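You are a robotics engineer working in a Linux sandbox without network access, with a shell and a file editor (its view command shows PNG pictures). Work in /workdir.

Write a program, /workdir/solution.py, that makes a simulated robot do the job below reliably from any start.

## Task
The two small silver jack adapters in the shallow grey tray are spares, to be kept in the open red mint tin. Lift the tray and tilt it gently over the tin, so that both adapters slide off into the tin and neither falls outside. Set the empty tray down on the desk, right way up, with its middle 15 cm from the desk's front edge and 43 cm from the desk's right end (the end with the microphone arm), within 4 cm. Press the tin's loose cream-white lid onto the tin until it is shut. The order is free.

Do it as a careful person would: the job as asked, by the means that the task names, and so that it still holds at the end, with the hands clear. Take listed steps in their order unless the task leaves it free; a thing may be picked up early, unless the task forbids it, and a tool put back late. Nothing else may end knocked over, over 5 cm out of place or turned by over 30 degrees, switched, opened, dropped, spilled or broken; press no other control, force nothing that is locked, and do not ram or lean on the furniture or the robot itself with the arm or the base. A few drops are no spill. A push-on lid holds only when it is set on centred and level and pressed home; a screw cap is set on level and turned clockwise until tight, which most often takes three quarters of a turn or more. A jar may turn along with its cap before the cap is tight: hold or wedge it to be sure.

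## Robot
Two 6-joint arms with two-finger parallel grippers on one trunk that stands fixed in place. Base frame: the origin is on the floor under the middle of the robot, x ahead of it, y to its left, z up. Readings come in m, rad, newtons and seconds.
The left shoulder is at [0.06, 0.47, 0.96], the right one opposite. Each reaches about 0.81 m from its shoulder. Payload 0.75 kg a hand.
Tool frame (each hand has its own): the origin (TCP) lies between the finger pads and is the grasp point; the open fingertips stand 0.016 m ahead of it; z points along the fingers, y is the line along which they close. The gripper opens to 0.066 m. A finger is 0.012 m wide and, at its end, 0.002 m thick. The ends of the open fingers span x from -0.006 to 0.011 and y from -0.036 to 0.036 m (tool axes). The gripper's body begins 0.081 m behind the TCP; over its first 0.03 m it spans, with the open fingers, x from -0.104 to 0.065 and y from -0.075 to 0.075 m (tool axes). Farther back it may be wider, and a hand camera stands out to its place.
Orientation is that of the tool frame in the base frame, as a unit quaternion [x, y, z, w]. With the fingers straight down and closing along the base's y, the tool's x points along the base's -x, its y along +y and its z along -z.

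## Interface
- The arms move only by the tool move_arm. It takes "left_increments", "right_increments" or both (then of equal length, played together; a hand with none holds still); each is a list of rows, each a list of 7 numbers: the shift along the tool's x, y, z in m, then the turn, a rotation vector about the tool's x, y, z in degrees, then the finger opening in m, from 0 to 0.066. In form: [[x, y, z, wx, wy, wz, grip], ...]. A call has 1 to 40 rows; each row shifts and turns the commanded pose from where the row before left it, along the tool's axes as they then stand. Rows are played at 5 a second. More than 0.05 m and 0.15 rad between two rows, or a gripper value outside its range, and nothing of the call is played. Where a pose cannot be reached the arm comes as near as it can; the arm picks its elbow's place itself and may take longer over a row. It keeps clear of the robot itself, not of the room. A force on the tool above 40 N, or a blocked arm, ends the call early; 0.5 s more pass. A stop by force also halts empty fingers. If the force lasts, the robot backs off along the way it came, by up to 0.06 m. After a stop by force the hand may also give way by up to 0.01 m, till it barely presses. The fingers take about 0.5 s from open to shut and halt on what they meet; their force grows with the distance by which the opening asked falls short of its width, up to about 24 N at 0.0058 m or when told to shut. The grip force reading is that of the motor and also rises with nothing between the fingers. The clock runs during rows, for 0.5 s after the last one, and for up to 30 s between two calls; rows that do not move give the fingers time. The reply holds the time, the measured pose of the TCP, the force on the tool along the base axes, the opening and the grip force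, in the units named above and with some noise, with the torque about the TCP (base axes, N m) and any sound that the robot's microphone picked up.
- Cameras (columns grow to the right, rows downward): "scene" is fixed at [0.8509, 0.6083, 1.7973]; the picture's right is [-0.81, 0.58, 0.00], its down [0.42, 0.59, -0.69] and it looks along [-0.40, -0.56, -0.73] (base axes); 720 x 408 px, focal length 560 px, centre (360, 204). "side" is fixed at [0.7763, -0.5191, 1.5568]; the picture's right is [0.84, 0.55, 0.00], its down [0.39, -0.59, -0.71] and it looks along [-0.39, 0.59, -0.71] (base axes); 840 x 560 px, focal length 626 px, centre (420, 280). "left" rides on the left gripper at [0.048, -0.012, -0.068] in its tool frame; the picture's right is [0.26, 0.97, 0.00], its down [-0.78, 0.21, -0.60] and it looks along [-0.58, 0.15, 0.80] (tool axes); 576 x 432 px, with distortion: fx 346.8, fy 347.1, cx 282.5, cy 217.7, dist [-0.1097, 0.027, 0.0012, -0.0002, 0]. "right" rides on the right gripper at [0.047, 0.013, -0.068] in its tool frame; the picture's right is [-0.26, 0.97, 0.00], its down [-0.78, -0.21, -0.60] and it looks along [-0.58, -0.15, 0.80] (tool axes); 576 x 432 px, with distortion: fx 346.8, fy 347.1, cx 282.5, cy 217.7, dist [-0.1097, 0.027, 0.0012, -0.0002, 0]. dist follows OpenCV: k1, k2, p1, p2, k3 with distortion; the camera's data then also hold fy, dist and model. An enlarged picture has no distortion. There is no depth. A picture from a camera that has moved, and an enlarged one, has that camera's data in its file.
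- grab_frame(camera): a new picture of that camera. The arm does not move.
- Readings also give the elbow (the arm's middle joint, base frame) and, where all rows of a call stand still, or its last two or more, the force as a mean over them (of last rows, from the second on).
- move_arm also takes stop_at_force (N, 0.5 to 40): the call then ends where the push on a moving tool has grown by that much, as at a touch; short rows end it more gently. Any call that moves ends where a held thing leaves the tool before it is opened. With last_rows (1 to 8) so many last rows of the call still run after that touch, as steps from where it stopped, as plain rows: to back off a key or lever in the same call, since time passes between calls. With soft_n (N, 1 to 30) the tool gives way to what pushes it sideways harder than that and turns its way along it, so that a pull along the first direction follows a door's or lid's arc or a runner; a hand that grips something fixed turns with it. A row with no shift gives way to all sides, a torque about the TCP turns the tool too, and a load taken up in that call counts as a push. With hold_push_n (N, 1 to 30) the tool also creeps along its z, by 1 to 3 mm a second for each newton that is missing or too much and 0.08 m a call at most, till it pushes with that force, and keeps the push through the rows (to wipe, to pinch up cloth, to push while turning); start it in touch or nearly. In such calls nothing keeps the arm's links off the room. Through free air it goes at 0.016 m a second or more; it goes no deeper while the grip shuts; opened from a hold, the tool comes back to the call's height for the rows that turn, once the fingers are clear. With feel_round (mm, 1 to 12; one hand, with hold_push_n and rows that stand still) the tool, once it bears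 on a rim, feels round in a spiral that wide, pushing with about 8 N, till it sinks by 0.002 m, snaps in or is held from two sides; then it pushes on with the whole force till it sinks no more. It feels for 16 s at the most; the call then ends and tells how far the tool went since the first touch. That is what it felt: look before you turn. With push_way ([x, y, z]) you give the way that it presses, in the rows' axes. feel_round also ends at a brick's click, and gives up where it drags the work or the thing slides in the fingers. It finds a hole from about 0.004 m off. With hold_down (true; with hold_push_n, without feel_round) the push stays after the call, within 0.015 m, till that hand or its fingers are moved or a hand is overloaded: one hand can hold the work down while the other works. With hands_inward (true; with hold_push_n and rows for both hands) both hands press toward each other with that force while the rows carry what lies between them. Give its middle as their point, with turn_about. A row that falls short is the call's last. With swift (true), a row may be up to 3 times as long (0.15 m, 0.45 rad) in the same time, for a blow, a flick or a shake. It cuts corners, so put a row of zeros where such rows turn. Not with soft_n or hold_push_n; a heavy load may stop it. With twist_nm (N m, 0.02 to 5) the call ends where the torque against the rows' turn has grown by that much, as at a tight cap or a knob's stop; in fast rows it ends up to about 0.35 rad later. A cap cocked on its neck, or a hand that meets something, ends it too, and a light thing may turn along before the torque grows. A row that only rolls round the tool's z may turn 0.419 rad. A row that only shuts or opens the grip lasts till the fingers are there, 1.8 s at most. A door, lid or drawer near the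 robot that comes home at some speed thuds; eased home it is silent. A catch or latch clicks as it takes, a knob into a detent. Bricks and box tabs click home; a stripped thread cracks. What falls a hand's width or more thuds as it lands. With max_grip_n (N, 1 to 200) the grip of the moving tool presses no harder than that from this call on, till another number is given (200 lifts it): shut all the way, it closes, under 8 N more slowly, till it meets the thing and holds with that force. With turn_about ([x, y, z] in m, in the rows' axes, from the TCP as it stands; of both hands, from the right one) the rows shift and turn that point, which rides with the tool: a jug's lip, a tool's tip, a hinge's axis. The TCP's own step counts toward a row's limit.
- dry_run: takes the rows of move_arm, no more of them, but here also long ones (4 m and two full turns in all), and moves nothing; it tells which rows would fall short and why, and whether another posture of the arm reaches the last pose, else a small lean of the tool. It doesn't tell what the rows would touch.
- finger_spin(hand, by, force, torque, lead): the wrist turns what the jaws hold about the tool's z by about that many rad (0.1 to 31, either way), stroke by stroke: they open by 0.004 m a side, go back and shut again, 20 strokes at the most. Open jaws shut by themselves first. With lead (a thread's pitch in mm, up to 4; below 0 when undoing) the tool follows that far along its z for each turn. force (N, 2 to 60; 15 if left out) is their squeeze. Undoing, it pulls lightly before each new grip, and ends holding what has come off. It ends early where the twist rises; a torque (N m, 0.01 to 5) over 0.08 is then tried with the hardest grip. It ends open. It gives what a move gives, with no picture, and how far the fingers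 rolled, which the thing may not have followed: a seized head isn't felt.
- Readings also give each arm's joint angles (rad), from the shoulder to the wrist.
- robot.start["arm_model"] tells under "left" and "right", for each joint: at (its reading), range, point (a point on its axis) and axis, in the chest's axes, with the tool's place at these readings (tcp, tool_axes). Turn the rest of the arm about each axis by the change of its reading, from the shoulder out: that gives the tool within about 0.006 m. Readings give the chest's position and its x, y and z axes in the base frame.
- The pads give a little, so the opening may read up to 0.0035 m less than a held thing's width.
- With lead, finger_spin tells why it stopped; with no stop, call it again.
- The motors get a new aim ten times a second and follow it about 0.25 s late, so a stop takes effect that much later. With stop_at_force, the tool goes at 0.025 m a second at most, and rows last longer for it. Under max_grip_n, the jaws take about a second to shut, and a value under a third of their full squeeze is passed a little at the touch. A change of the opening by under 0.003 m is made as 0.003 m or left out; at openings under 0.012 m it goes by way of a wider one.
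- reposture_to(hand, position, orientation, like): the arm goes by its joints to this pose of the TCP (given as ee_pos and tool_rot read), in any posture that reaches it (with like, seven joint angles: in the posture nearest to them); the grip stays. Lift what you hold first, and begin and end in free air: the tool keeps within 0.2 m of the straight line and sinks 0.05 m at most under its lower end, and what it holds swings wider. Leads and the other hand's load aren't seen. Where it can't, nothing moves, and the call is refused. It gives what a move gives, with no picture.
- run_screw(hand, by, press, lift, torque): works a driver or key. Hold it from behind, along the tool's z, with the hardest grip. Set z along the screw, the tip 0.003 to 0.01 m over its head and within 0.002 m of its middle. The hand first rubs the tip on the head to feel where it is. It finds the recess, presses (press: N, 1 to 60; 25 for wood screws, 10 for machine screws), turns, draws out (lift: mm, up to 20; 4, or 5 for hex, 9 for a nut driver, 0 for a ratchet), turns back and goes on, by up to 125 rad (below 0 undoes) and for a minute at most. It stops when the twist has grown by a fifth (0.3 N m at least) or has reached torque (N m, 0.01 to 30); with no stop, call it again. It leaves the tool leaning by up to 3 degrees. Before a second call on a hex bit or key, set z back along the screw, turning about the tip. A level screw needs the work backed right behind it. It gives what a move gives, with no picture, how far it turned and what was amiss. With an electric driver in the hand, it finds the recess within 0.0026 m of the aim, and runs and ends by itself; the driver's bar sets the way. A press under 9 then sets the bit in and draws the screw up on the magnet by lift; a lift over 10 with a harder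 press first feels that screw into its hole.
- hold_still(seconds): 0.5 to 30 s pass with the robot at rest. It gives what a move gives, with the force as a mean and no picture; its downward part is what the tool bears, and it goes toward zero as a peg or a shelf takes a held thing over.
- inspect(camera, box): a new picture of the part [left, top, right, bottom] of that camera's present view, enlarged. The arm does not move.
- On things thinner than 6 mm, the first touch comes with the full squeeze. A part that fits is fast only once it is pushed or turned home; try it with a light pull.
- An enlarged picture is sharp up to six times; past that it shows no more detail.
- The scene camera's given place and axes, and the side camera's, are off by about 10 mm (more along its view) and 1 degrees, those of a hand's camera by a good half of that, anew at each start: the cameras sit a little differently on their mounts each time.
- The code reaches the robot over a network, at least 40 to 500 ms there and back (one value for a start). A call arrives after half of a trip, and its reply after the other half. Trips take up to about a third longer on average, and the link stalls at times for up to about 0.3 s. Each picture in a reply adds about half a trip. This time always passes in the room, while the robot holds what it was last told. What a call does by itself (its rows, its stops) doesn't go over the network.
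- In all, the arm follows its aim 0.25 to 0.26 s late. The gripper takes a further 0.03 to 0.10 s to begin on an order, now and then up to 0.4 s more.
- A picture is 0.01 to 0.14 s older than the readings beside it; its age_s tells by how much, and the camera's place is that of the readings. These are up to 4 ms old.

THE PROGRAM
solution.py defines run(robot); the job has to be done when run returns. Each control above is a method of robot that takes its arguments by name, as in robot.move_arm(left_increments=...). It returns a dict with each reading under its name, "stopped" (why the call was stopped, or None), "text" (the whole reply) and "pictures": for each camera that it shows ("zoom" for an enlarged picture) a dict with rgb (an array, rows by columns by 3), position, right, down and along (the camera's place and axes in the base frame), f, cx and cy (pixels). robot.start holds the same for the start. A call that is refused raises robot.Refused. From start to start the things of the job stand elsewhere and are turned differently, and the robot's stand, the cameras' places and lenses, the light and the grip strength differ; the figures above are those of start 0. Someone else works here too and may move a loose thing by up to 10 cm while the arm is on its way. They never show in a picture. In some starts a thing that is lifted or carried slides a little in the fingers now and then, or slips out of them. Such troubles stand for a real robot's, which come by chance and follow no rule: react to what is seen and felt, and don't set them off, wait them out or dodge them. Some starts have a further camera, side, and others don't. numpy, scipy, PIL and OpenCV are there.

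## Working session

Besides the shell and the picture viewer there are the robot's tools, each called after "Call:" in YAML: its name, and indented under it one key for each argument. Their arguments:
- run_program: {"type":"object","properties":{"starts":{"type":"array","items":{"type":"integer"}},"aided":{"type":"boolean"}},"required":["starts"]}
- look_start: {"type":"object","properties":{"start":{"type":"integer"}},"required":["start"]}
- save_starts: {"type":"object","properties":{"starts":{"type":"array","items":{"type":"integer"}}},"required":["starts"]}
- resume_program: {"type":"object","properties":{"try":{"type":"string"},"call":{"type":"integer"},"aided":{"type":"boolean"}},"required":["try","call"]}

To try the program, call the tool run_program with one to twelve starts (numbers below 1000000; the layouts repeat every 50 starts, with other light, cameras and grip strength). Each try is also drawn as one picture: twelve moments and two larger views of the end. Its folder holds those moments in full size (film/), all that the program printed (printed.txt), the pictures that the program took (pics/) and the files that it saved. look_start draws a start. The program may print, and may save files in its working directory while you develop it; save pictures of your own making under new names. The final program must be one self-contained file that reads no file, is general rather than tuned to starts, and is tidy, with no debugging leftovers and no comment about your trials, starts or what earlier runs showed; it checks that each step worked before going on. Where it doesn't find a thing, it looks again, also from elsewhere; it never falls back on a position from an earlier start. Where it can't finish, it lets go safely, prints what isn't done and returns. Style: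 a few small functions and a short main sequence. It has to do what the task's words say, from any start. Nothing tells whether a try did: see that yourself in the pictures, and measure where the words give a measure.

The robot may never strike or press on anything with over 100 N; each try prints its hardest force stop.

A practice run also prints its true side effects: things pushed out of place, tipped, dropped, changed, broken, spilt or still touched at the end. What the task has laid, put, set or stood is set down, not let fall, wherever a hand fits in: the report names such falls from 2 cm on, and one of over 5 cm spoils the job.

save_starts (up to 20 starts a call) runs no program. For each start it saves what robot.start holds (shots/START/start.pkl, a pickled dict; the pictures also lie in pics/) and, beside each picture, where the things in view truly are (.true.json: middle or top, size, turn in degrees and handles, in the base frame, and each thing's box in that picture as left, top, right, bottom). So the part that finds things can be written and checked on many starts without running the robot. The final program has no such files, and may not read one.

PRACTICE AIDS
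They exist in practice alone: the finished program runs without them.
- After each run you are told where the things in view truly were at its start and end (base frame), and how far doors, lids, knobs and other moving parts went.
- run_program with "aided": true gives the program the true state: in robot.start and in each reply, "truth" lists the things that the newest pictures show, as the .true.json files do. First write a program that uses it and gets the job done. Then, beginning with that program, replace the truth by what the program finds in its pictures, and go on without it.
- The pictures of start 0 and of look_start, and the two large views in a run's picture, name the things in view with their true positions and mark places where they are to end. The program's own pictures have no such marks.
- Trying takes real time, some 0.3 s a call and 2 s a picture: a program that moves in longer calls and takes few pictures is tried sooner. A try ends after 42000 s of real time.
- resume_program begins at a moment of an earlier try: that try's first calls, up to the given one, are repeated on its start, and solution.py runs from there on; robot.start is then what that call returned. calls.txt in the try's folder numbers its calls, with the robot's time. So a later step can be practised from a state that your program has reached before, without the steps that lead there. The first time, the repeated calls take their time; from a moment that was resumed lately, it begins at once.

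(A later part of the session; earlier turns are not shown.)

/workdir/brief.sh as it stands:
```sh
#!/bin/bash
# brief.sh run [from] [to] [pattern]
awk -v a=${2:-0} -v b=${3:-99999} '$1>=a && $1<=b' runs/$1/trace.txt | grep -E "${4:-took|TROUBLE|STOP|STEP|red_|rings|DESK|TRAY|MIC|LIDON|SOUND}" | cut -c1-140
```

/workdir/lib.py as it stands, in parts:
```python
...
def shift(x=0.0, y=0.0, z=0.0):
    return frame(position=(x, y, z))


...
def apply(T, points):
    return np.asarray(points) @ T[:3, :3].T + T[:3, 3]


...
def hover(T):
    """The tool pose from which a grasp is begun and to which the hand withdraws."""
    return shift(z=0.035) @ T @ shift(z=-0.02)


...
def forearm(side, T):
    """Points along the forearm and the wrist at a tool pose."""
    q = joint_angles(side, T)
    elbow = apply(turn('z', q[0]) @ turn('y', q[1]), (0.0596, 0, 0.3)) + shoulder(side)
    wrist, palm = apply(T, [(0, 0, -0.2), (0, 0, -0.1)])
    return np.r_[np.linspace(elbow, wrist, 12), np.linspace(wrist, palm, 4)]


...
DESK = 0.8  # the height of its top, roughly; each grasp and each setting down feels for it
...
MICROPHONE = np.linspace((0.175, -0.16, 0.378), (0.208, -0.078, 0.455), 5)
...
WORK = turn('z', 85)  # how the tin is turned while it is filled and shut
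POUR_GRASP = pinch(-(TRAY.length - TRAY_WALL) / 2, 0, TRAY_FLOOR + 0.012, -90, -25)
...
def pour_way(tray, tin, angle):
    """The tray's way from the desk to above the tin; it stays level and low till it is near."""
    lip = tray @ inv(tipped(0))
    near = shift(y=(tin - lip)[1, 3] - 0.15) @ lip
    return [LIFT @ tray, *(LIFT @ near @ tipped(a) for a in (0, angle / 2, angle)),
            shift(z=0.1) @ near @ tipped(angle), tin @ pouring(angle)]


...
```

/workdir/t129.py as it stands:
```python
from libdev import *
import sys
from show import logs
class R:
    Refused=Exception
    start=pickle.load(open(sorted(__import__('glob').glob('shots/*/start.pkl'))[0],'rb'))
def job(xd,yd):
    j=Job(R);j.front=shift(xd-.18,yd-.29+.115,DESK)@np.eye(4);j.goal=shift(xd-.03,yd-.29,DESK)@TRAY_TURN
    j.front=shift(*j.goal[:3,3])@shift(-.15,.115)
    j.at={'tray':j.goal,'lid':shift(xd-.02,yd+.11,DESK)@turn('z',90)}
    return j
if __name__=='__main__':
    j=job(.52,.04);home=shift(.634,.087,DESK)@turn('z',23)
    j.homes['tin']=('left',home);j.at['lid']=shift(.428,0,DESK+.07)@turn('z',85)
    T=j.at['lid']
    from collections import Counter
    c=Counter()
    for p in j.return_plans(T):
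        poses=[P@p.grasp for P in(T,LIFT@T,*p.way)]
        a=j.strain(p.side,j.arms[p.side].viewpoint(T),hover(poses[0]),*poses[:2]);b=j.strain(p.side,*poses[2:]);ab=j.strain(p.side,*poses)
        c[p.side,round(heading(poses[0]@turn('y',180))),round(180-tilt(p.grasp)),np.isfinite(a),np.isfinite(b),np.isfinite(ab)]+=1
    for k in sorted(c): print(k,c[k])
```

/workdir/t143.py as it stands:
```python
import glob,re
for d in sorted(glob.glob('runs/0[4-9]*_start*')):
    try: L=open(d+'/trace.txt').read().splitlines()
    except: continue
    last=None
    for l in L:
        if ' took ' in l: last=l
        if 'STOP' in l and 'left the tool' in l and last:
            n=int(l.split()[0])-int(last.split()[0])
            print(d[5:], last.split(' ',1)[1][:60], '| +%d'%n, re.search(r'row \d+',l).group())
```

Call:
run_program:
  starts: [200,213,215,41,44,178,104,156,136,138]
  aided: true

```text
start 200: the program ran to its end; ended at 836 s after 632 calls; force stops 1, the hardest at 45 N; side effects: none; picture: runs/075_start200/film.png
truly, at the start (base frame, m): badge blank tray middle [0.5, -0.18, 0.807], turned -90.0 degrees; mint tin middle [0.623, 0.044, 0.835], turned 93.0 degrees; jack adapter middle [0.5, -0.196, 0.809], turned -90.0 degrees; jack adapter middle [0.509, -0.171, 0.809], turned -90.0 degrees; studio desk top [0.52, -0.01, 0.8], turned -90.0 degrees; microphone boom middle [0.522, -0.336, 1.223], turned to 45.0 degrees (shut -5.0, open 45.0); mint tin lid middle [0.5, 0.1, 0.806], turned -90.0 degrees; headphones middle [0.521, 0.344, 0.842], turned -70.0 degrees
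truly, at the end (base frame, m): badge blank tray middle [0.488, -0.294, 0.807], turned -112.0 degrees; mint tin middle [0.621, 0.045, 0.835], turned 111.0 degrees; jack adapter middle [0.628, 0.045, 0.808], turned 79.0 degrees; jack adapter middle [0.604, 0.055, 0.826], turned -54.0 degrees; studio desk top [0.52, -0.01, 0.8], turned -90.0 degrees; headphones middle [0.521, 0.344, 0.842], turned -70.0 degrees; right arrow key middle [0.367, -0.091, 0.678], slid to -0.0 (shut 0.0, open 0.002); down arrow key middle [0.367, -0.072, 0.678], slid to -0.0 (shut 0.0, open 0.002); microphone arm middle [0.394, -0.629, 0.965], turned to -20.0 degrees (shut -20.0, open 80.0); up arrow key middle [0.387, -0.072, 0.678], slid to -0.0 (shut 0.0, open 0.002); microphone boom middle [0.522, -0.336, 1.223], turned to 45.0 degrees (shut -5.0, open 45.0); headphone lead middle [0.496, 0.523, 0.808]; left arrow key middle [0.367, -0.052, 0.678], slid to -0.0 (shut 0.0, open 0.002); computer mouse middle [0.44, -0.48, 0.679], turned -98.0 degrees; right shift key middle [0.391, -0.006, 0.678], slid to -0.0 (shut 0.0, open 0.002); enter key middle [0.412, -0.013, 0.678], slid to -0.0 (shut 0.0, open 0.002)
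truly, parts that move: microphone boom turns from -5 (shut) to 45 (open) degrees: 45 at the start, 45 to 45 on the way, 45 at the end; left alt key slides from 0 (shut) to 2 (open) mm: -0 at the start, -0 to -0 on the way, -0 at the end; function key slides from 0 (shut) to 2 (open) mm: -0 at the start, -0 to -0 on the way, -0 at the end; left control key slides from 0 (shut) to 2 (open) mm: -0 at the start, -0 to -0 on the way, -0 at the end; space bar slides from 0 (shut) to 2 (open) mm: -0 at the start, -0 to -0 on the way, -0 at the end; right alt key slides from 0 (shut) to 2 (open) mm: -0 at the start, -0 to -0 on the way, -0 at the end; slash key slides from 0 (shut) to 2 (open) mm: -0 at the start, -0 to -0 on the way, -0 at the end; right arrow key slides from 0 (shut) to 2 (open) mm: -0 at the start, -0 to -0 on the way, -0 at the end
Trouble: the right arm has stopped in row 1 (right hand): the held thing left the tool; the commanded pose is now the measured one.
Trouble: the right arm has stopped in row 4 (right hand): the held thing left the tool; the commanded pose is now the measured one.
Trouble: the right arm has stopped in row 10 (right hand): the held thing left the tool; the commanded pose is now the measured one.
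The job is done.

start 213: the program ran to its end; ended at 629 s after 478 calls; force stops 0; side effects: none; picture: runs/075_start213/film.png
truly, at the start (base frame, m): badge blank tray middle [0.5, -0.13, 0.807], turned -90.0 degrees; mint tin middle [0.54, 0.013, 0.835], turned 37.0 degrees; jack adapter middle [0.5, -0.146, 0.809], turned -90.0 degrees; jack adapter middle [0.509, -0.121, 0.809], turned -90.0 degrees; studio desk top [0.52, 0.04, 0.8], turned -90.0 degrees; microphone boom middle [0.522, -0.286, 1.223], turned to 45.0 degrees (shut -5.0, open 45.0); mint tin lid middle [0.5, 0.15, 0.806], turned -90.0 degrees
truly, at the end (base frame, m): badge blank tray middle [0.477, -0.235, 0.807], turned -116.0 degrees; mint tin middle [0.537, 0.014, 0.835], turned 36.0 degrees; jack adapter middle [0.529, 0.028, 0.808], turned 36.0 degrees; jack adapter middle [0.541, 0.019, 0.808], turned 50.0 degrees; studio desk top [0.52, 0.04, 0.8], turned -90.0 degrees; headphones middle [0.521, 0.395, 0.842], turned -70.0 degrees; microphone arm middle [0.395, -0.579, 0.965], turned to -20.0 degrees (shut -20.0, open 80.0); microphone boom middle [0.522, -0.286, 1.223], turned to 45.0 degrees (shut -5.0, open 45.0); computer mouse middle [0.44, -0.43, 0.679], turned -98.0 degrees; right arrow key middle [0.367, -0.041, 0.678], slid to -0.0 (shut 0.0, open 0.002); up arrow key middle [0.387, -0.022, 0.678], slid to -0.0 (shut 0.0, open 0.002); computer keyboard middle [0.409, 0.12, 0.667], turned -90.0 degrees; headphone lead middle [0.495, 0.573, 0.808]; mint tin lid middle [0.537, 0.014, 0.876], turned -142.0 degrees
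truly, parts that move: microphone boom turns from -5 (shut) to 45 (open) degrees: 45 at the start, 45 to 45 on the way, 45 at the end; microphone arm turns from -20 (shut) to 80 (open) degrees: -20 at the start, -20 to -20 on the way, -20 at the end; function key slides from 0 (shut) to 2 (open) mm: -0 at the start, -0 to -0 on the way, -0 at the end; space bar slides from 0 (shut) to 2 (open) mm: -0 at the start, -0 to -0 on the way, -0 at the end; left alt key slides from 0 (shut) to 2 (open) mm: -0 at the start, -0 to -0 on the way, -0 at the end; left control key slides from 0 (shut) to 2 (open) mm: -0 at the start, -0 to -0 on the way, -0 at the end; right alt key slides from 0 (shut) to 2 (open) mm: -0 at the start, -0 to -0 on the way, -0 at the end; full stop key slides from 0 (shut) to 2 (open) mm: -0 at the start, -0 to -0 on the way, -0 at the end
Trouble: the right arm has stopped in row 6 (right hand): the held thing left the tool; the commanded pose is now the measured one.
Trouble: the right arm has stopped in row 2 (right hand): the held thing left the tool; the commanded pose is now the measured one.
The job is done.

start 215: the program ran to its end; ended at 621 s after 397 calls; force stops 0; side effects: none; picture: runs/075_start215/film.png
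truly, at the start (base frame, m): badge blank tray middle [0.45, -0.08, 0.807], turned -90.0 degrees; mint tin middle [0.55, -0.004, 0.835], turned -3.0 degrees; jack adapter middle [0.45, -0.096, 0.809], turned -90.0 degrees; jack adapter middle [0.459, -0.071, 0.809], turned -90.0 degrees; studio desk top [0.47, 0.09, 0.8], turned -90.0 degrees; microphone boom middle [0.472, -0.236, 1.223], turned to 45.0 degrees (shut -5.0, open 45.0); mint tin lid middle [0.45, 0.2, 0.806], turned -90.0 degrees; microphone arm middle [0.344, -0.529, 0.965], turned to -20.0 degrees (shut -20.0, open 80.0)
truly, at the end (base frame, m): badge blank tray middle [0.44, -0.18, 0.807], turned -113.0 degrees; mint tin middle [0.542, -0.01, 0.835], turned -14.0 degrees; jack adapter middle [0.544, -0.015, 0.808], turned 147.0 degrees; jack adapter middle [0.515, -0.015, 0.827], turned 77.0 degrees; studio desk top [0.47, 0.09, 0.8], turned -90.0 degrees; microphone arm middle [0.344, -0.529, 0.965], turned to -20.0 degrees (shut -20.0, open 80.0); headphones middle [0.471, 0.444, 0.842], turned -70.0 degrees; computer mouse middle [0.39, -0.38, 0.679], turned -98.0 degrees; microphone boom middle [0.472, -0.236, 1.223], turned to 45.0 degrees (shut -5.0, open 45.0); computer keyboard middle [0.359, 0.17, 0.667], turned -90.0 degrees; vocal microphone lead middle [0.498, -0.558, 0.824]; mint tin lid middle [0.542, -0.01, 0.876], turned -14.0 degrees; headphone lead middle [0.446, 0.623, 0.808]
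truly, parts that move: microphone boom turns from -5 (shut) to 45 (open) degrees: 45 at the start, 45 to 45 on the way, 45 at the end; microphone arm turns from -20 (shut) to 80 (open) degrees: -20 at the start, -20 to -20 on the way, -20 at the end; space bar slides from 0 (shut) to 2 (open) mm: -0 at the start, -0 to -0 on the way, -0 at the end; right alt key slides from 0 (shut) to 2 (open) mm: -0 at the start, -0 to -0 on the way, -0 at the end; function key slides from 0 (shut) to 2 (open) mm: -0 at the start, -0 to -0 on the way, -0 at the end; right control key slides from 0 (shut) to 2 (open) mm: -0 at the start, -0 to -0 on the way, -0 at the end; left alt key slides from 0 (shut) to 2 (open) mm: -0 at the start, -0 to -0 on the way, -0 at the end; right shift key slides from 0 (shut) to 2 (open) mm: -0 at the start, -0 to -0 on the way, -0 at the end
Trouble: the right arm has stopped in row 7 (right hand): the held thing left the tool; the commanded pose is now the measured one.
The job is done.

start 41: the program ran to its end; ended at 399 s after 338 calls; force stops 0; side effects: none; picture: runs/075_start41/film.png
truly, at the start (base frame, m): badge blank tray middle [0.4, -0.13, 0.807], turned -90.0 degrees; mint tin middle [0.514, 0.008, 0.835], turned 41.0 degrees; jack adapter middle [0.4, -0.146, 0.809], turned -90.0 degrees; jack adapter middle [0.409, -0.121, 0.809], turned -90.0 degrees; studio desk top [0.42, 0.04, 0.8], turned -90.0 degrees; microphone boom middle [0.422, -0.286, 1.223], turned to 45.0 degrees (shut -5.0, open 45.0); mint tin lid middle [0.4, 0.15, 0.806], turned -90.0 degrees; gate pedal footswitch middle [0.566, -0.142, 0.847], slid to -0.0 (shut 0.0, open 0.004); preamp power switch middle [0.632, -0.24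, 0.911], turned to 38.0 degrees (shut 0.0, open 38.0); preamp phantom switch middle [0.632, -0.285, 0.902], turned to -0.0 degrees (shut 0.0, open 38.0); headphones middle [0.421, 0.394, 0.842], turned -70.0 degrees; chorus pedal footswitch middle [0.596, -0.067, 0.847], slid to -0.0 (shut 0.0, open 0.004); gate pedal middle [0.6, -0.145, 0.82], turned -95.0 degrees; preamp pad switch middle [0.632, -0.33, 0.902], turned to -0.0 degrees (shut 0.0, open 38.0); gate pedal depth knob middle [0.633, -0.163, 0.848], turned to 108.0 degrees (shut 0.0, open 270.0); gate pedal level knob middle [0.635, -0.133, 0.848], turned to 108.0 degrees (shut 0.0, open 270.0)
truly, at the end (base frame, m): badge blank tray middle [0.37, -0.249, 0.807], turned -115.0 degrees; mint tin middle [0.515, 0.009, 0.835], turned 44.0 degrees; jack adapter middle [0.503, 0.014, 0.808], turned -134.0 degrees; jack adapter middle [0.519, 0.005, 0.808], turned 64.0 degrees; studio desk top [0.42, 0.04, 0.8], turned -90.0 degrees; headphones middle [0.421, 0.394, 0.842], turned -70.0 degrees; microphone arm middle [0.294, -0.579, 0.965], turned to -20.0 degrees (shut -20.0, open 80.0); microphone boom middle [0.422, -0.286, 1.223], turned to 45.0 degrees (shut -5.0, open 45.0); space bar middle [0.267, 0.16, 0.678], slid to -0.0 (shut 0.0, open 0.002); headphone lead middle [0.396, 0.573, 0.808]; right arrow key middle [0.267, -0.041, 0.678], slid to -0.0 (shut 0.0, open 0.002); down arrow key middle [0.267, -0.022, 0.678], slid to -0.0 (shut 0.0, open 0.002); gate pedal footswitch middle [0.566, -0.142, 0.847], slid to -0.0 (shut 0.0, open 0.004); computer keyboard middle [0.309, 0.12, 0.667], turned -90.0 degrees; left arrow key middle [0.267, -0.002, 0.678], slid to -0.0 (shut 0.0, open 0.002); right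 alt key middle [0.267, 0.084, 0.678], slid to -0.0 (shut 0.0, open 0.002)
truly, parts that move: microphone boom turns from -5 (shut) to 45 (open) degrees: 45 at the start, 45 to 45 on the way, 45 at the end; gate pedal footswitch slides from 0 (shut) to 4 (open) mm: -0 at the start, -0 to -0 on the way, -0 at the end; preamp power switch turns from 0 (shut) to 38 (open) degrees: 38 at the start, 38 to 38 on the way, 38 at the end; preamp phantom switch turns from 0 (shut) to 38 (open) degrees: -0 at the start, -0 to -0 on the way, -0 at the end; chorus pedal footswitch slides from 0 (shut) to 4 (open) mm: -0 at the start, -0 to -0 on the way, -0 at the end; preamp pad switch turns from 0 (shut) to 38 (open) degrees: -0 at the start, -0 to -0 on the way, -0 at the end; gate pedal depth knob turns from 0 (shut) to 270 (open) degrees: 108 at the start, 108 to 108 on the way, 108 at the end; gate pedal level knob turns from 0 (shut) to 270 (open) degrees: 108 at the start, 108 to 108 on the way, 108 at the end
The job is done.

start 44: the program ran to its end; ended at 462 s after 341 calls; force stops 0; side effects: none; picture: runs/075_start44/film.png
truly, at the start (base frame, m): badge blank tray middle [0.4, -0.13, 0.807], turned -90.0 degrees; mint tin middle [0.483, 0.118, 0.835], turned 94.0 degrees; jack adapter middle [0.4, -0.146, 0.809], turned -90.0 degrees; jack adapter middle [0.409, -0.121, 0.809], turned -90.0 degrees; studio desk top [0.42, 0.04, 0.8], turned -90.0 degrees; microphone boom middle [0.422, -0.286, 1.223], turned to 45.0 degrees (shut -5.0, open 45.0); mint tin lid middle [0.4, 0.15, 0.806], turned -90.0 degrees; gate pedal footswitch middle [0.566, -0.142, 0.847], slid to -0.0 (shut 0.0, open 0.004); headphones middle [0.421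, 0.395, 0.842], turned -70.0 degrees; chorus pedal footswitch middle [0.596, -0.067, 0.847], slid to -0.0 (shut 0.0, open 0.004); preamp power switch middle [0.632, -0.239, 0.911], turned to 38.0 degrees (shut 0.0, open 38.0); gate pedal middle [0.6, -0.145, 0.82], turned -95.0 degrees
truly, at the end (base frame, m): badge blank tray middle [0.385, -0.25, 0.807], turned -113.0 degrees; mint tin middle [0.452, 0.063, 0.835], turned 92.0 degrees; jack adapter middle [0.438, 0.064, 0.808], turned 94.0 degrees; jack adapter middle [0.464, 0.063, 0.808], turned 103.0 degrees; studio desk top [0.42, 0.04, 0.8], turned -90.0 degrees; headphones middle [0.421, 0.395, 0.842], turned -70.0 degrees; microphone arm middle [0.295, -0.579, 0.965], turned to -20.0 degrees (shut -20.0, open 80.0); microphone boom middle [0.422, -0.286, 1.223], turned to 45.0 degrees (shut -5.0, open 45.0); mint tin lid middle [0.452, 0.063, 0.876], turned -87.0 degrees; right arrow key middle [0.267, -0.041, 0.678], slid to -0.0 (shut 0.0, open 0.002); headphone lead middle [0.395, 0.573, 0.808]; gate pedal footswitch middle [0.566, -0.142, 0.847], slid to -0.0 (shut 0.0, open 0.004); down arrow key middle [0.267, -0.022, 0.678], slid to -0.0 (shut 0.0, open 0.002); computer keyboard middle [0.309, 0.12, 0.667], turned -90.0 degrees; left arrow key middle [0.267, -0.002, 0.678], slid to -0.0 (shut 0.0, open 0.002); preamp phantom switch middle [0.632, -0.285, 0.902], turned to -0.0 degrees (shut 0.0, open 38.0)
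truly, parts that move: microphone boom turns from -5 (shut) to 45 (open) degrees: 45 at the start, 45 to 45 on the way, 45 at the end; gate pedal footswitch slides from 0 (shut) to 4 (open) mm: -0 at the start, -0 to -0 on the way, -0 at the end; chorus pedal footswitch slides from 0 (shut) to 4 (open) mm: -0 at the start, -0 to -0 on the way, -0 at the end; preamp power switch turns from 0 (shut) to 38 (open) degrees: 38 at the start, 38 to 38 on the way, 38 at the end; microphone arm turns from -20 (shut) to 80 (open) degrees: -20 at the start, -20 to -20 on the way, -20 at the end; monitor controller mono switch turns from 0 (shut) to 38 (open) degrees: -0 at the start, -0 to -0 on the way, -0 at the end; function key slides from 0 (shut) to 2 (open) mm: -0 at the start, -0 to -0 on the way, -0 at the end; space bar slides from 0 (shut) to 2 (open) mm: -0 at the start, -0 to -0 on the way, -0 at the end
Trouble: the tin is not seen where it should be.
The job is done.

start 178: the program ran to its end; ended at 462 s after 341 calls; force stops 0; side effects: none; picture: runs/075_start178/film.png
truly, at the start (base frame, m): badge blank tray middle [0.5, -0.13, 0.807], turned -90.0 degrees; mint tin middle [0.595, 0.12, 0.835], turned -8.0 degrees; jack adapter middle [0.5, -0.146, 0.809], turned -90.0 degrees; jack adapter middle [0.509, -0.121, 0.809], turned -90.0 degrees; studio desk top [0.52, 0.04, 0.8], turned -90.0 degrees; microphone boom middle [0.522, -0.286, 1.223], turned to 45.0 degrees (shut -5.0, open 45.0); mint tin lid middle [0.5, 0.15, 0.806], turned -90.0 degrees; headphones middle [0.521, 0.394, 0.842], turned -70.0 degrees
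truly, at the end (base frame, m): badge blank tray middle [0.481, -0.24, 0.807], turned -115.0 degrees; mint tin middle [0.588, 0.113, 0.835], turned -10.0 degrees; jack adapter middle [0.566, 0.117, 0.819], turned -93.0 degrees; jack adapter middle [0.593, 0.11, 0.808], turned -145.0 degrees; studio desk top [0.52, 0.04, 0.8], turned -90.0 degrees; headphones middle [0.521, 0.394, 0.842], turned -70.0 degrees; microphone arm middle [0.394, -0.579, 0.965], turned to -20.0 degrees (shut -20.0, open 80.0); microphone boom middle [0.522, -0.286, 1.223], turned to 45.0 degrees (shut -5.0, open 45.0); computer mouse middle [0.44, -0.43, 0.679], turned -98.0 degrees; right arrow key middle [0.367, -0.041, 0.678], slid to -0.0 (shut 0.0, open 0.002); mint tin lid middle [0.588, 0.113, 0.876], turned -8.0 degrees; down arrow key middle [0.367, -0.022, 0.678], slid to -0.0 (shut 0.0, open 0.002); up arrow key middle [0.387, -0.022, 0.678], slid to -0.0 (shut 0.0, open 0.002); computer keyboard middle [0.409, 0.12, 0.667], turned -90.0 degrees; left arrow key middle [0.367, -0.002, 0.678], slid to -0.0 (shut 0.0, open 0.002); headphone lead middle [0.496, 0.573, 0.808]
truly, parts that move: microphone boom turns from -5 (shut) to 45 (open) degrees: 45 at the start, 45 to 45 on the way, 45 at the end; microphone arm turns from -20 (shut) to 80 (open) degrees: -20 at the start, -20 to -20 on the way, -20 at the end; function key slides from 0 (shut) to 2 (open) mm: -0 at the start, -0 to -0 on the way, -0 at the end; space bar slides from 0 (shut) to 2 (open) mm: -0 at the start, -0 to -0 on the way, -0 at the end; left alt key slides from 0 (shut) to 2 (open) mm: -0 at the start, -0 to -0 on the way, -0 at the end; left control key slides from 0 (shut) to 2 (open) mm: -0 at the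 start, -0 to -0 on the way, -0 at the end; right alt key slides from 0 (shut) to 2 (open) mm: -0 at the start, -0 to -0 on the way, -0 at the end; slash key slides from 0 (shut) to 2 (open) mm: -0 at the start, -0 to -0 on the way, -0 at the end
The job is done.

start 104: the program ran to its end; ended at 469 s after 384 calls; force stops 0; side effects: none; picture: runs/075_start104/film.png
truly, at the start (base frame, m): badge blank tray middle [0.4, -0.18, 0.807], turned -90.0 degrees; mint tin middle [0.514, 0.035, 0.835], turned 129.0 degrees; jack adapter middle [0.4, -0.196, 0.809], turned -90.0 degrees; jack adapter middle [0.409, -0.171, 0.809], turned -90.0 degrees; studio desk top [0.42, -0.01, 0.8], turned -90.0 degrees; microphone boom middle [0.422, -0.336, 1.223], turned to 45.0 degrees (shut -5.0, open 45.0); mint tin lid middle [0.4, 0.1, 0.806], turned -90.0 degrees; gate pedal footswitch middle [0.566, -0.192, 0.847], slid to -0.0 (shut 0.0, open 0.004); headphones middle [0.421, 0.345, 0.842], turned -70.0 degrees; preamp power switch middle [0.632, -0.29, 0.911], turned to 38.0 degrees (shut 0.0, open 38.0); chorus pedal footswitch middle [0.596, -0.117, 0.847], slid to -0.0 (shut 0.0, open 0.004); preamp phantom switch middle [0.632, -0.335, 0.902], turned to -0.0 degrees (shut 0.0, open 38.0); gate pedal middle [0.6, -0.195, 0.82], turned -95.0 degrees; gate pedal depth knob middle [0.633, -0.213, 0.848], turned to 108.0 degrees (shut 0.0, open 270.0); pick box lid middle [0.62, -0.035, 0.849], turned -78.0 degrees; gate pedal level knob middle [0.635, -0.183, 0.848], turned to 108.0 degrees (shut 0.0, open 270.0)
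truly, at the end (base frame, m): badge blank tray middle [0.383, -0.298, 0.807], turned -115.0 degrees; mint tin middle [0.524, 0.031, 0.835], turned 125.0 degrees; jack adapter middle [0.519, 0.02, 0.808], turned 127.0 degrees; jack adapter middle [0.523, 0.032, 0.808], turned 126.0 degrees; studio desk top [0.42, -0.01, 0.8], turned -90.0 degrees; headphones middle [0.421, 0.345, 0.842], turned -70.0 degrees; microphone boom middle [0.422, -0.336, 1.223], turned to 45.0 degrees (shut -5.0, open 45.0); headphone lead middle [0.395, 0.523, 0.808]; left control key middle [0.267, 0.236, 0.678], slid to -0.0 (shut 0.0, open 0.002); right arrow key middle [0.267, -0.091, 0.678], slid to -0.0 (shut 0.0, open 0.002); left alt key middle [0.267, 0.207, 0.678], slid to -0.0 (shut 0.0, open 0.002); function key middle [0.267, 0.182, 0.678], slid to -0.0 (shut 0.0, open 0.002); down arrow key middle [0.267, -0.072, 0.678], slid to -0.0 (shut 0.0, open 0.002); microphone arm middle [0.295, -0.629, 0.965], turned to -20.0 degrees (shut -20.0, open 80.0); left arrow key middle [0.267, -0.052, 0.678], slid to -0.0 (shut 0.0, open 0.002); gate pedal footswitch middle [0.566, -0.192, 0.847], slid to -0.0 (shut 0.0, open 0.004)
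truly, parts that move: microphone boom turns from -5 (shut) to 45 (open) degrees: 45 at the start, 45 to 45 on the way, 45 at the end; gate pedal footswitch slides from 0 (shut) to 4 (open) mm: -0 at the start, -0 to -0 on the way, -0 at the end; preamp power switch turns from 0 (shut) to 38 (open) degrees: 38 at the start, 38 to 38 on the way, 38 at the end; chorus pedal footswitch slides from 0 (shut) to 4 (open) mm: -0 at the start, -0 to -0 on the way, -0 at the end; preamp phantom switch turns from 0 (shut) to 38 (open) degrees: -0 at the start, -0 to -0 on the way, -0 at the end; gate pedal depth knob turns from 0 (shut) to 270 (open) degrees: 108 at the start, 108 to 108 on the way, 108 at the end; gate pedal level knob turns from 0 (shut) to 270 (open) degrees: 108 at the start, 108 to 108 on the way, 108 at the end; right arrow key slides from 0 (shut) to 2 (open) mm: -0 at the start, -0 to -0 on the way, -0 at the end
Trouble: the left arm has stopped in row 9 (left hand): the held thing left the tool; the commanded pose is now the measured one.
The job is done.

start 156: the program ran to its end; ended at 700 s after 465 calls; force stops 0; side effects: none; picture: runs/075_start156/film.png
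truly, at the start (base frame, m): badge blank tray middle [0.45, -0.18, 0.807], turned -90.0 degrees; mint tin middle [0.587, -0.015, 0.835], turned 36.0 degrees; jack adapter middle [0.45, -0.196, 0.809], turned -90.0 degrees; jack adapter middle [0.459, -0.171, 0.809], turned -90.0 degrees; studio desk top [0.47, -0.01, 0.8], turned -90.0 degrees; microphone boom middle [0.472, -0.336, 1.223], turned to 45.0 degrees (shut -5.0, open 45.0); mint tin lid middle [0.45, 0.1, 0.806], turned -90.0 degrees; headphones middle [0.471, 0.344, 0.842], turned -70.0 degrees; gate pedal footswitch middle [0.616, -0.192, 0.847], slid to -0.0 (shut 0.0, open 0.004)
truly, at the end (base frame, m): badge blank tray middle [0.436, -0.29, 0.807], turned -112.0 degrees; mint tin middle [0.578, -0.014, 0.835], turned 35.0 degrees; jack adapter middle [0.588, -0.023, 0.808], turned 31.0 degrees; jack adapter middle [0.574, -0.001, 0.808], turned 32.0 degrees; studio desk top [0.47, -0.01, 0.8], turned -90.0 degrees; headphones middle [0.471, 0.344, 0.842], turned -70.0 degrees; right arrow key middle [0.317, -0.091, 0.678], slid to -0.0 (shut 0.0, open 0.002); microphone boom middle [0.472, -0.336, 1.223], turned to 45.0 degrees (shut -5.0, open 45.0); down arrow key middle [0.317, -0.072, 0.678], slid to -0.0 (shut 0.0, open 0.002); microphone arm middle [0.344, -0.629, 0.965], turned to -20.0 degrees (shut -20.0, open 80.0); up arrow key middle [0.337, -0.072, 0.678], slid to -0.0 (shut 0.0, open 0.002); headphone lead middle [0.446, 0.523, 0.808]; left arrow key middle [0.317, -0.052, 0.678], slid to -0.0 (shut 0.0, open 0.002); right control key middle [0.317, 0.004, 0.678], slid to -0.0 (shut 0.0, open 0.002); gate pedal footswitch middle [0.616, -0.192, 0.847], slid to -0.0 (shut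 0.0, open 0.004); computer keyboard middle [0.359, 0.07, 0.667], turned -90.0 degrees
truly, parts that move: microphone boom turns from -5 (shut) to 45 (open) degrees: 45 at the start, 45 to 45 on the way, 45 at the end; gate pedal footswitch slides from 0 (shut) to 4 (open) mm: -0 at the start, -0 to -0 on the way, -0 at the end; right arrow key slides from 0 (shut) to 2 (open) mm: -0 at the start, -0 to -0 on the way, -0 at the end; down arrow key slides from 0 (shut) to 2 (open) mm: -0 at the start, -0 to -0 on the way, -0 at the end; left arrow key slides from 0 (shut) to 2 (open) mm: -0 at the start, -0 to -0 on the way, -0 at the end; up arrow key slides from 0 (shut) to 2 (open) mm: -0 at the start, -0 to -0 on the way, -0 at the end; left alt key slides from 0 (shut) to 2 (open) mm: -0 at the start, -0 to -0 on the way, -0 at the end; function key slides from 0 (shut) to 2 (open) mm: -0 at the start, -0 to -0 on the way, -0 at the end
Trouble: the right arm has stopped in row 10 (right hand): the held thing left the tool; the commanded pose is now the measured one.
Trouble: the right arm has stopped in row 4 (right hand): the held thing left the tool; the commanded pose is now the measured one.
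The job is done.

start 136: the program ran to its end; ended at 723 s after 536 calls; force stops 0; side effects: none; picture: runs/075_start136/film.png
truly, at the start (base frame, m): badge blank tray middle [0.5, -0.08, 0.807], turned -90.0 degrees; mint tin middle [0.565, 0.072, 0.835], turned -153.0 degrees; jack adapter middle [0.5, -0.096, 0.809], turned -90.0 degrees; jack adapter middle [0.509, -0.071, 0.809], turned -90.0 degrees; studio desk top [0.52, 0.09, 0.8], turned -90.0 degrees; microphone boom middle [0.522, -0.236, 1.223], turned to 45.0 degrees (shut -5.0, open 45.0); mint tin lid middle [0.5, 0.2, 0.806], turned -90.0 degrees; headphones middle [0.521, 0.445, 0.842], turned -70.0 degrees
truly, at the end (base frame, m): badge blank tray middle [0.48, -0.202, 0.807], turned -120.0 degrees; mint tin middle [0.569, 0.056, 0.835], turned -155.0 degrees; jack adapter middle [0.566, 0.072, 0.808], turned 29.0 degrees; jack adapter middle [0.59, 0.061, 0.825], turned 117.0 degrees; studio desk top [0.52, 0.09, 0.8], turned -90.0 degrees; microphone arm middle [0.395, -0.529, 0.965], turned to -20.0 degrees (shut -20.0, open 80.0); headphones middle [0.521, 0.445, 0.842], turned -70.0 degrees; computer mouse middle [0.44, -0.38, 0.679], turned -98.0 degrees; microphone boom middle [0.522, -0.236, 1.223], turned to 45.0 degrees (shut -5.0, open 45.0); computer keyboard middle [0.409, 0.17, 0.667], turned -90.0 degrees; right shift key middle [0.391, 0.094, 0.678], slid to -0.0 (shut 0.0, open 0.002); right arrow key middle [0.367, 0.009, 0.678], slid to -0.0 (shut 0.0, open 0.002); mint tin lid middle [0.569, 0.056, 0.876], turned -153.0 degrees; enter key middle [0.412, 0.087, 0.678], slid to -0.0 (shut 0.0, open 0.002); left arrow key middle [0.367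, 0.048, 0.678], slid to -0.0 (shut 0.0, open 0.002); down arrow key middle [0.367, 0.028, 0.678], slid to -0.0 (shut 0.0, open 0.002)
truly, parts that move: microphone boom turns from -5 (shut) to 45 (open) degrees: 45 at the start, 45 to 45 on the way, 45 at the end; microphone arm turns from -20 (shut) to 80 (open) degrees: -20 at the start, -20 to -20 on the way, -20 at the end; left arrow key slides from 0 (shut) to 2 (open) mm: -0 at the start, -0 to -0 on the way, -0 at the end; down arrow key slides from 0 (shut) to 2 (open) mm: -0 at the start, -0 to -0 on the way, -0 at the end; up arrow key slides from 0 (shut) to 2 (open) mm: -0 at the start, -0 to -0 on the way, -0 at the end; right arrow key slides from 0 (shut) to 2 (open) mm: -0 at the start, -0 to -0 on the way, -0 at the end; space bar slides from 0 (shut) to 2 (open) mm: -0 at the start, -0 to -0 on the way, -0 at the end; right alt key slides from 0 (shut) to 2 (open) mm: -0 at the start, -0 to -0 on the way, -0 at the end
Trouble: the right arm has stopped in row 7 (right hand): the held thing left the tool; the commanded pose is now the measured one.
Trouble: the right arm has stopped in row 5 (right hand): the held thing left the tool; the commanded pose is now the measured one.
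Trouble: the right arm has stopped in row 5 (right hand): the held thing left the tool; the commanded pose is now the measured one.
The job is done.

start 138: the program ran to its end; ended at 600 s after 493 calls; force stops 0; side effects: none; picture: runs/075_start138/film.png
truly, at the start (base frame, m): badge blank tray middle [0.4, -0.13, 0.807], turned -90.0 degrees; mint tin middle [0.547, 0.079, 0.835], turned -82.0 degrees; jack adapter middle [0.4, -0.146, 0.809], turned -90.0 degrees; jack adapter middle [0.409, -0.121, 0.809], turned -90.0 degrees; studio desk top [0.42, 0.04, 0.8], turned -90.0 degrees; microphone boom middle [0.422, -0.286, 1.223], turned to 45.0 degrees (shut -5.0, open 45.0); mint tin lid middle [0.4, 0.15, 0.806], turned -90.0 degrees; gate pedal footswitch middle [0.566, -0.142, 0.847], slid to -0.0 (shut 0.0, open 0.004); preamp power switch middle [0.632, -0.24, 0.911], turned to 38.0 degrees (shut 0.0, open 38.0); preamp phantom switch middle [0.632, -0.285, 0.902], turned to -0.0 degrees (shut 0.0, open 38.0); chorus pedal footswitch middle [0.596, -0.067, 0.847], slid to -0.0 (shut 0.0, open 0.004); gate pedal middle [0.6, -0.145, 0.82], turned -95.0 degrees; gate pedal depth knob middle [0.633, -0.163, 0.848], turned to 108.0 degrees (shut 0.0, open 270.0); preamp pad switch middle [0.632, -0.33, 0.902], turned to -0.0 degrees (shut 0.0, open 38.0); gate pedal level knob middle [0.635, -0.133, 0.848], turned to 108.0 degrees (shut 0.0, open 270.0); headphones middle [0.421, 0.394, 0.842], turned -70.0 degrees
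truly, at the end (base frame, m): badge blank tray middle [0.386, -0.234, 0.807], turned -111.0 degrees; mint tin middle [0.543, 0.155, 0.835], turned -85.0 degrees; jack adapter middle [0.528, 0.155, 0.808], turned 95.0 degrees; jack adapter middle [0.547, 0.159, 0.808], turned 121.0 degrees; studio desk top [0.42, 0.04, 0.8], turned -90.0 degrees; headphones middle [0.421, 0.394, 0.842], turned -70.0 degrees; microphone arm middle [0.294, -0.579, 0.965], turned to -20.0 degrees (shut -20.0, open 80.0); microphone boom middle [0.422, -0.286, 1.223], turned to 45.0 degrees (shut -5.0, open 45.0); mint tin lid middle [0.543, 0.155, 0.876], turned -84.0 degrees; space bar middle [0.267, 0.16, 0.678], slid to -0.0 (shut 0.0, open 0.002); right arrow key middle [0.267, -0.041, 0.678], slid to -0.0 (shut 0.0, open 0.002); headphone lead middle [0.396, 0.573, 0.808]; gate pedal footswitch middle [0.566, -0.142, 0.847], slid to -0.0 (shut 0.0, open 0.004); down arrow key middle [0.267, -0.022, 0.678], slid to -0.0 (shut 0.0, open 0.002); computer keyboard middle [0.309, 0.12, 0.667], turned -90.0 degrees; right alt key middle [0.267, 0.084, 0.678], slid to -0.0 (shut 0.0, open 0.002)
truly, parts that move: microphone boom turns from -5 (shut) to 45 (open) degrees: 45 at the start, 45 to 45 on the way, 45 at the end; gate pedal footswitch slides from 0 (shut) to 4 (open) mm: -0 at the start, -0 to -0 on the way, -0 at the end; preamp power switch turns from 0 (shut) to 38 (open) degrees: 38 at the start, 38 to 38 on the way, 38 at the end; preamp phantom switch turns from 0 (shut) to 38 (open) degrees: -0 at the start, -0 to -0 on the way, -0 at the end; chorus pedal footswitch slides from 0 (shut) to 4 (open) mm: -0 at the start, -0 to -0 on the way, -0 at the end; gate pedal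 depth knob turns from 0 (shut) to 270 (open) degrees: 108 at the start, 108 to 108 on the way, 108 at the end; preamp pad switch turns from 0 (shut) to 38 (open) degrees: -0 at the start, -0 to -0 on the way, -0 at the end; gate pedal level knob turns from 0 (shut) to 270 (open) degrees: 108 at the start, 108 to 108 on the way, 108 at the end
Trouble: the tin is not seen where it should be.
Trouble: the right arm has stopped in row 5 (right hand): the held thing left the tool; the commanded pose is now the measured one.
The job is done.
```

```bash
cd /workdir; python3 t143.py | grep 075_; grep -hE "STOP.*force|MIC" runs/075_*/trace.txt | cut -c1-120 | head; for d in runs/075_*; do echo $d $(grep -E "rings" $d/trace.txt | awk '{print substr($4,1,1)}' | tr -d '\n') $(grep "STEP return_tin" $d/trace.txt | cut -d' ' -f5-); done; ./brief.sh 075_start200 0 9999 'took|TROUBLE|STOP|STEP|red_|marks|SOUND' | cut -c1-100
```

```text
075_start104 took tin left lean 30 to 430,-30,800/0,0,-95 | +4 row 9
075_start136 took tray right lean 20 to 493,-193,800/0,0,65 | +4 row 7
075_start136 took tray right lean 25 to 478,-1,947/-65,-0,85 | +4 row 5
075_start136 took tray right lean 25 to 479,-1,947/-65,0,85 | +9 row 5
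075_start138 took tray right lean 25 to 477,-3,947/-65,0,85 | +6 row 5
075_start156 took tray right lean 25 to 482,-24,947/-65,0,85 | +69 row 10
075_start156 took tray right lean 20 to 440,-304,800/0,0,65 | +4 row 4
075_start200 took tray right lean 25 to 474,-14,947/-65,0,87 | +5 row 1
075_start200 took tray right lean 25 to 474,-14,947/-65,0,87 | +4 row 4
075_start200 took tray right lean 25 to 474,-14,947/-65,0,87 | +78 row 10
075_start213 took tray right lean 25 to 481,-5,947/-65,0,86 | +6 row 6
075_start213 took tray right lean 20 to 490,-251,800/0,0,65 | +4 row 2
075_start215 took tray right lean 20 to 445,-190,800/0,0,65 | +4 row 7
151 MIC 61 nudge
152 MIC 56 park
409 MIC 67 nudge
410 MIC 75 park
600 STOP left elbow 71 stopped in row 1 (left hand): the force on the tool passed its limit at 45 N (th
131 MIC 73 nudge
132 MIC 68 park
runs/075_start104 T True [('tin', '524,31,800', 125), ('lid', '524,31,870', -52)]
runs/075_start136 T True [('tin', '569,56,800', -155), ('lid', '569,56,870', -153)]
runs/075_start138 T True [('tin', '543,155,800', -85), ('lid', '543,155,870', -84)]
runs/075_start156 T True [('tin', '578,-14,800', 35), ('lid', '578,-14,870', -143)]
runs/075_start178 FFT True [('tin', '588,113,800', -10), ('lid', '588,113,870', -8)]
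runs/075_start200 T True [('tin', '621,45,800', 111), ('lid', '621,45,870', -66)]
runs/075_start213 T True [('tin', '537,14,800', 36), ('lid', '537,14,870', -142)]
runs/075_start215 FT True [('tin', '542,-10,800', -14), ('lid', '542,-10,870', -14)]
runs/075_start41 T True [('tin', '515,9,800', 44), ('lid', '515,9,870', -138)]
runs/075_start44 T True [('tin', '452,63,800', 92), ('lid', '452,63,870', -87)]
19 #7 marks 10,-12
36 ==== STEP survey True [('tin', '623,44,800', 93), ('lid', '500,100,800', -90)]
41 #15 marks 10,-12
59 took tray right lean 20 to 490,-299,800/0,0,65
78 #19 marks 12,-9
97 took tin left lean 50 to 430,-0,800/0,0,-95
127 took tin right lean 20 to 430,-0,800/0,0,-95
167 took tray right lean 25 to 474,-14,947/-65,0,87
172 STOP right elbow 80 stopped in row 1 (right hand): the held thing left the tool; the commanded p
172 move TROUBLE the right arm has stopped in row 1 (right hand): the held thing left the tool; the 
201 #43 marks 5,-13
225 #55 marks 6,-14
249 took tray right lean 25 to 474,-14,947/-65,0,87
253 STOP right elbow 81 stopped in row 4 (right hand): the held thing left the tool; the commanded p
253 move TROUBLE the right arm has stopped in row 4 (right hand): the held thing left the tool; the 
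282 #72 marks 2,-16
306 #84 marks 2,-15
329 took tray right lean 25 to 474,-14,947/-65,0,87
407 STOP right elbow 82 stopped in row 10 (right hand): the held thing left the tool; the commanded 
407 move TROUBLE the right arm has stopped in row 10 (right hand): the held thing left the tool; the
444 #126 marks None
460 took tray right lean 20 to 490,-299,800/0,0,65
477 #130 marks None
501 #142 marks None
501 ==== STEP fill_tin True [('tin', '428,-8,800', 87), ('lid', '500,100,800', -90)]
505 #144 marks None
505 ==== STEP place_tray True [('tin', '428,-8,800', 87), ('lid', '500,100,800', -90)]
537 took lid left lean 30 to 430,-11,895/0,0,87
599 SOUND heard: snap
600 STOP left elbow 71 stopped in row 1 (left hand): the force on the tool passed its limit at 45 N 
600 move TROUBLE the left arm has stopped in row 1 (left hand): the force on the tool passed its lim
601 ==== STEP shut_tin True [('tin', '433,-14,800', 86), ('lid', '433,-14,870', -92)]
614 took lid left lean 50 to 627,42,870/0,0,-67
631 ==== STEP return_tin True [('tin', '621,45,800', 111), ('lid', '621,45,870', -66)]
```

```bash
cd /workdir; grep -E "MIC" runs/075_*/trace.txt runs/074_*/trace.txt; r=075_start136; awk '$1>=140 && $1<=155' runs/$r/moves.txt | cut -c1-170; ./brief.sh $r 0 999 'took|STOP|marks|SOUND|bar [0-9]' | cut -c1-90
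```

```text
runs/075_start138/trace.txt:151 MIC 61 nudge
runs/075_start138/trace.txt:152 MIC 56 park
runs/075_start200/trace.txt:409 MIC 67 nudge
runs/075_start200/trace.txt:410 MIC 75 park
runs/075_start213/trace.txt:131 MIC 73 nudge
runs/075_start213/trace.txt:132 MIC 68 park
140 r pour<fill_tin<attempt pose 342.2,-71.7,957.4 cmd-pose 2,1,0 F [-8, -12, -3] q [55, 15, 0, 93, -2, 53, 5] lag [-0.4, 0.4, -0.7, 0.8, 0.4, -0.6] w 0.066
143 r examine<confirm<take pose 380.2,-237.3,925.2 cmd-pose 2,-2,5 F [9, 9, 0] q [37, 1, 0, 118, -3, 42, 6] lag [-0.6, -0.7, 0.1, 0.6, 0.1, -0.5] w 0.066
146 r take<g<pour pose 470.5,-271.5,884.4 cmd-pose -0,-0,-2 F [-19, -6, -1] q [20, 36, 0, 73, 14, 87, 40] lag [-0.1, 0.3, -0.1, 0.2, 0.2, 0.7] w 0.0299
148 r nudge<settle<touch_down pose 458.4,-279.1,847.5 cmd-pose -5,-3,-6 F [6, 1, 5] q [19, 36, 0, 81, 15, 80, 40] lag [-0.2, 0.1, 1.3, 0.3, -0.6, -0.0] w 0.0299
149 r nudge<settle<touch_down pose 454.6,-280.8,843.4 cmd-pose -0,-1,9 F [18, 6, -4] q [19, 36, 0, 82, 15, 79, 39] lag [-0.1, -1.9, 1.2, -0.1, -0.7, 0.2] w 0.0299
150 r nudge<sink<touch_down pose 453.8,-280.8,837.4 cmd-pose -4,-2,-7 F [3, 0, 5] q [19, 36, 0, 83, 15, 78, 39] lag [0.2, 0.6, 0.6, -0.4, -0.2, 0.1] w 0.0299
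151 r nudge<sink<touch_down pose 456.1,-280.7,833.5 cmd-pose 0,0,-4 F [-15, -5, 3] q [19, 37, 0, 82, 15, 78, 39] lag [0.1, 0.3, 0.1, -0.2, -0.5, -0.3] w 0.0299
152 r nudge<sink<touch_down pose 457.7,-279.1,829.9 cmd-pose -4,-1,-6 F [0, 0, 4] q [19, 37, 0, 82, 15, 77, 39] lag [-0.1, 0.3, 0.9, 0.1, -0.5, -0.0] w 0.0299
153 r nudge<sink<touch_down pose 453.8,-280.2,824.2 cmd-pose -3,-2,-6 F [4, 0, 6] q [19, 37, 0, 83, 15, 76, 39] lag [-0.3, 0.5, 0.5, 0.2, -0.1, 0.1] w 0.0299
154 r nudge<sink<touch_down pose 455.9,-279.8,820.6 cmd-pose 1,-2,-3 F [-9, -2, 4] q [19, 38, 0, 83, 15, 76, 39] lag [-0.2, 0.5, -0.1, 0.0, -0.2, -0.0] w 0.0299
155 r nudge<sink<touch_down pose 456.4,-280.6,818.5 cmd-pose -3,-3,-7 F [4, 1, 5] q [19, 38, 0, 83, 15, 75, 39] lag [-0.1, 0.7, 0.3, -0.2, -0.1, -0.1] w 0.0299
17 #6 marks 8,-11
38 #14 marks 8,-12
54 took tray right lean 20 to 493,-193,800/0,0,65
58 STOP right elbow 106 stopped in row 7 (right hand): the held thing left the tool; the c
66 #18 marks 4,-16
84 took tray right lean 20 to 493,-193,800/0,0,65
103 #22 marks 3,-17
118 took tin left lean 40 to 430,-0,800/0,0,85
161 took tray right lean 25 to 478,-1,947/-65,-0,85
165 STOP right elbow 82 stopped in row 5 (right hand): the held thing left the tool; the c
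194 #42 marks -2,-16
218 #54 marks -2,-16
243 took tray right lean 25 to 479,-1,947/-65,0,85
252 STOP right elbow 102 stopped in row 5 (right hand): the held thing left the tool; the 
280 #71 marks -8,34
304 #83 marks -8,34
327 took tray right lean 25 to 479,-1,947/-65,0,85
419 #110 marks None
429 #114 marks None
452 took lid left lean 20 to 435,4,895/0,0,-97
494 SOUND heard: snap
515 took lid right lean 50 to 563,72,870/0,0,28
```

```bash
cd /workdir; awk '$1>=143 && $1<=154' runs/075_start138/moves.txt | cut -c1-170; echo;  awk '$1>=404 && $1<=411' runs/075_start200/moves.txt | cut -c1-170; python3 - <<'E'
from t129 import *
for xd in (.42,.47,.52):
  for yd in (-.01,.04,.09):
    j=job(xd,yd);j.at['tin']=shift(0.43,-0.02 if yd<0 and xd<.5 else 0,DESK)@WORK
    T=j.at['tray'];out=[]
    for ang in (65,90):
      for P in pour_way(T,j.at['tin'],ang):
        g=lambda X:round(1000*cdist(forearm('right',X),apply(j.front,MICROPHONE)).min())
        X=P@POUR_GRASP
        out.append('%d/%d'%(g(X),g(hover(X))))
      out.append('|')
    print(xd,yd,*out)
E
```

```text
143 r set_fingers<grip<g pose 387.4,-313.8,822.7 cmd-pose -1,-2,-7 F [0, -1, 11] q [16, 29, 0, 101, 19, 72, 30] lag [-0.0, 0.8, 0.2, -0.4, -0.6, 0.2] w 0.0023
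144 l watch_tin<tilt_tray<pour pose 340.6,195.3,1018.9 cmd-pose 5,-3,0 F [-10, 6, -2] q [38, -13, 0, 120, 20, 39, -47] lag [-0.0, 0.8, -0.8, 0.3, -0.5, -0.1] w 0.0659
147 r nudge<settle<lift pose 387.1,-313.5,845.9 cmd-pose 5,-1,13 F [1, 0, -12] q [16, 26, 0, 100, 19, 75, 31] lag [-0.1, -2.0, -0.2, -0.4, 0.1, -0.1] w 0.0023
148 r lift<tilt_tray<pour pose 387.6,-313.5,846.9 cmd-pose 5,-1,12 F [4, 1, -10] q [16, 26, 0, 100, 19, 75, 31] lag [-0.1, -1.9, -0.2, -0.3, 0.1, -0.0] w 0.0023
150 l park<clear<attempt pose 238.5,299.9,1020.5 cmd-pose 2,0,-0 F [10, -8, 4] q [44, -27, 0, 124, -1, 73, 4] lag [0.1, 0.2, -0.0, 0.2, -0.2, 0.1] w 0.0659
151 r set_fingers<let_go<clear pose 388.1,-242.9,848.4 cmd-pose -0,-0,-0 F [7, 4, 1] q [24, 30, 0, 94, 22, 76, 39] lag [-0.0, -0.0, 0.0, -0.1, 0.0, 0.1] w 0.025
152 r nudge<let_go<clear pose 395.7,-247.5,902.1 cmd-pose 3,1,12 F [-1, 1, -9] q [23, 25, 0, 89, 21, 84, 41] lag [-0.1, -1.3, -0.6, 0.0, 0.3, 0.0] w 0.025
153 r park<clear<attempt pose 303.7,-295.8,934.9 cmd-pose -1,0,2 F [11, 7, 1] q [36, -17, 0, 135, -2, 43, 5] lag [-0.0, -0.7, 0.3, 0.4, -0.2, -1.0] w 0.0661
154 r park<clear<attempt pose 220.3,-282.3,966.0 cmd-pose -0,2,4 F [4, 2, -9] q [52, -28, 0, 136, -4, 58, 14] lag [0.1, -0.3, -0.5, 0.5, 0.2, -0.5] w 0.0661

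404 r nudge<follow<pour pose 411.2,-242.4,958.0 cmd-pose -0,-3,7 F [9, 15, -7] q [58, 13, 0, 116, -73, 69, 128] lag [-0.3, -1.4, 0.3, 0.2, -0.1, 0.4] w 0.0023
405 r nudge<follow<pour pose 411.2,-244.7,879.2 cmd-pose -0,-0,-6 F [0, 1, 4] q [58, 25, 0, 119, -79, 66, 142] lag [-0.1, 0.9, 0.0, -0.2, -0.4, 0.5] w 0.0023
406 r nudge<follow<pour pose 448.2,-256.7,884.9 cmd-pose 5,2,8 F [-6, -5, -8] q [36, 17, 0, 104, -23, 49, 75] lag [-0.5, -0.6, -1.0, 1.1, 0.2, -1.3] w 0.0021
408 l park<clear<attempt pose 235.6,303.9,1017.7 cmd-pose 4,-4,2 F [1, -4, -8] q [44, -28, 0, 126, -1, 73, 4] lag [0.1, 1.2, -1.3, -0.0, 0.2, -0.1] w 0.0659
409 r set_fingers<let_go<clear pose 467.6,-262.4,862.9 cmd-pose -0,-0,-0 F [5, 2, 1] q [22, 32, 0, 82, 12, 74, 41] lag [-0.0, -0.0, 0.1, -0.0, -0.1, -0.1] w 0.025
410 r nudge<let_go<clear pose 470.1,-264.6,916.7 cmd-pose 4,0,16 F [-2, 0, -10] q [22, 29, 0, 77, 12, 83, 42] lag [-0.1, -1.6, -0.7, -0.1, 0.2, 0.2] w 0.025
411 r park<clear<attempt pose 220.4,-280.0,968.5 cmd-pose -0,0,1 F [9, 10, 4] q [53, -28, 0, 136, -4, 58, 15] lag [-0.3, -0.4, 0.0, 0.6, -0.0, -0.6] w 0.0655
0.42 -0.01 121/97 99/67 160/145 265/267 242/228 224/227 | 121/97 99/67 203/196 314/324 305/296 271/280 |
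0.42 0.04 128/102 101/67 148/127 256/253 227/211 207/210 | 128/102 101/67 190/180 308/319 291/281 259/267 |
0.42 0.09 134/107 120/88 137/106 248/236 210/191 182/186 | 134/107 120/88 177/159 305/308 274/262 245/252 |
0.47 -0.01 128/100 110/75 165/146 276/267 242/228 266/269 | 128/100 110/75 208/198 332/338 305/296 317/327 |
0.47 0.04 134/104 112/74 151/127 266/253 227/211 250/250 | 134/104 112/74 194/180 326/325 291/281 306/314 |
0.47 0.09 139/109 127/91 138/106 254/236 210/191 225/216 | 139/109 127/91 179/159 321/308 274/262 292/281 |
0.52 -0.01 136/104 128/91 179/159 292/277 253/240 317/311 | 136/104 128/91 221/210 354/348 315/308 369/376 |
0.52 0.04 141/108 123/81 154/127 273/253 227/211 293/277 | 141/108 123/81 197/180 342/325 291/281 353/342 |
0.52 0.09 146/111 135/96 138/106 258/236 210/191 260/244 | 146/111 135/96 179/159 328/308 274/262 323/311 |
```

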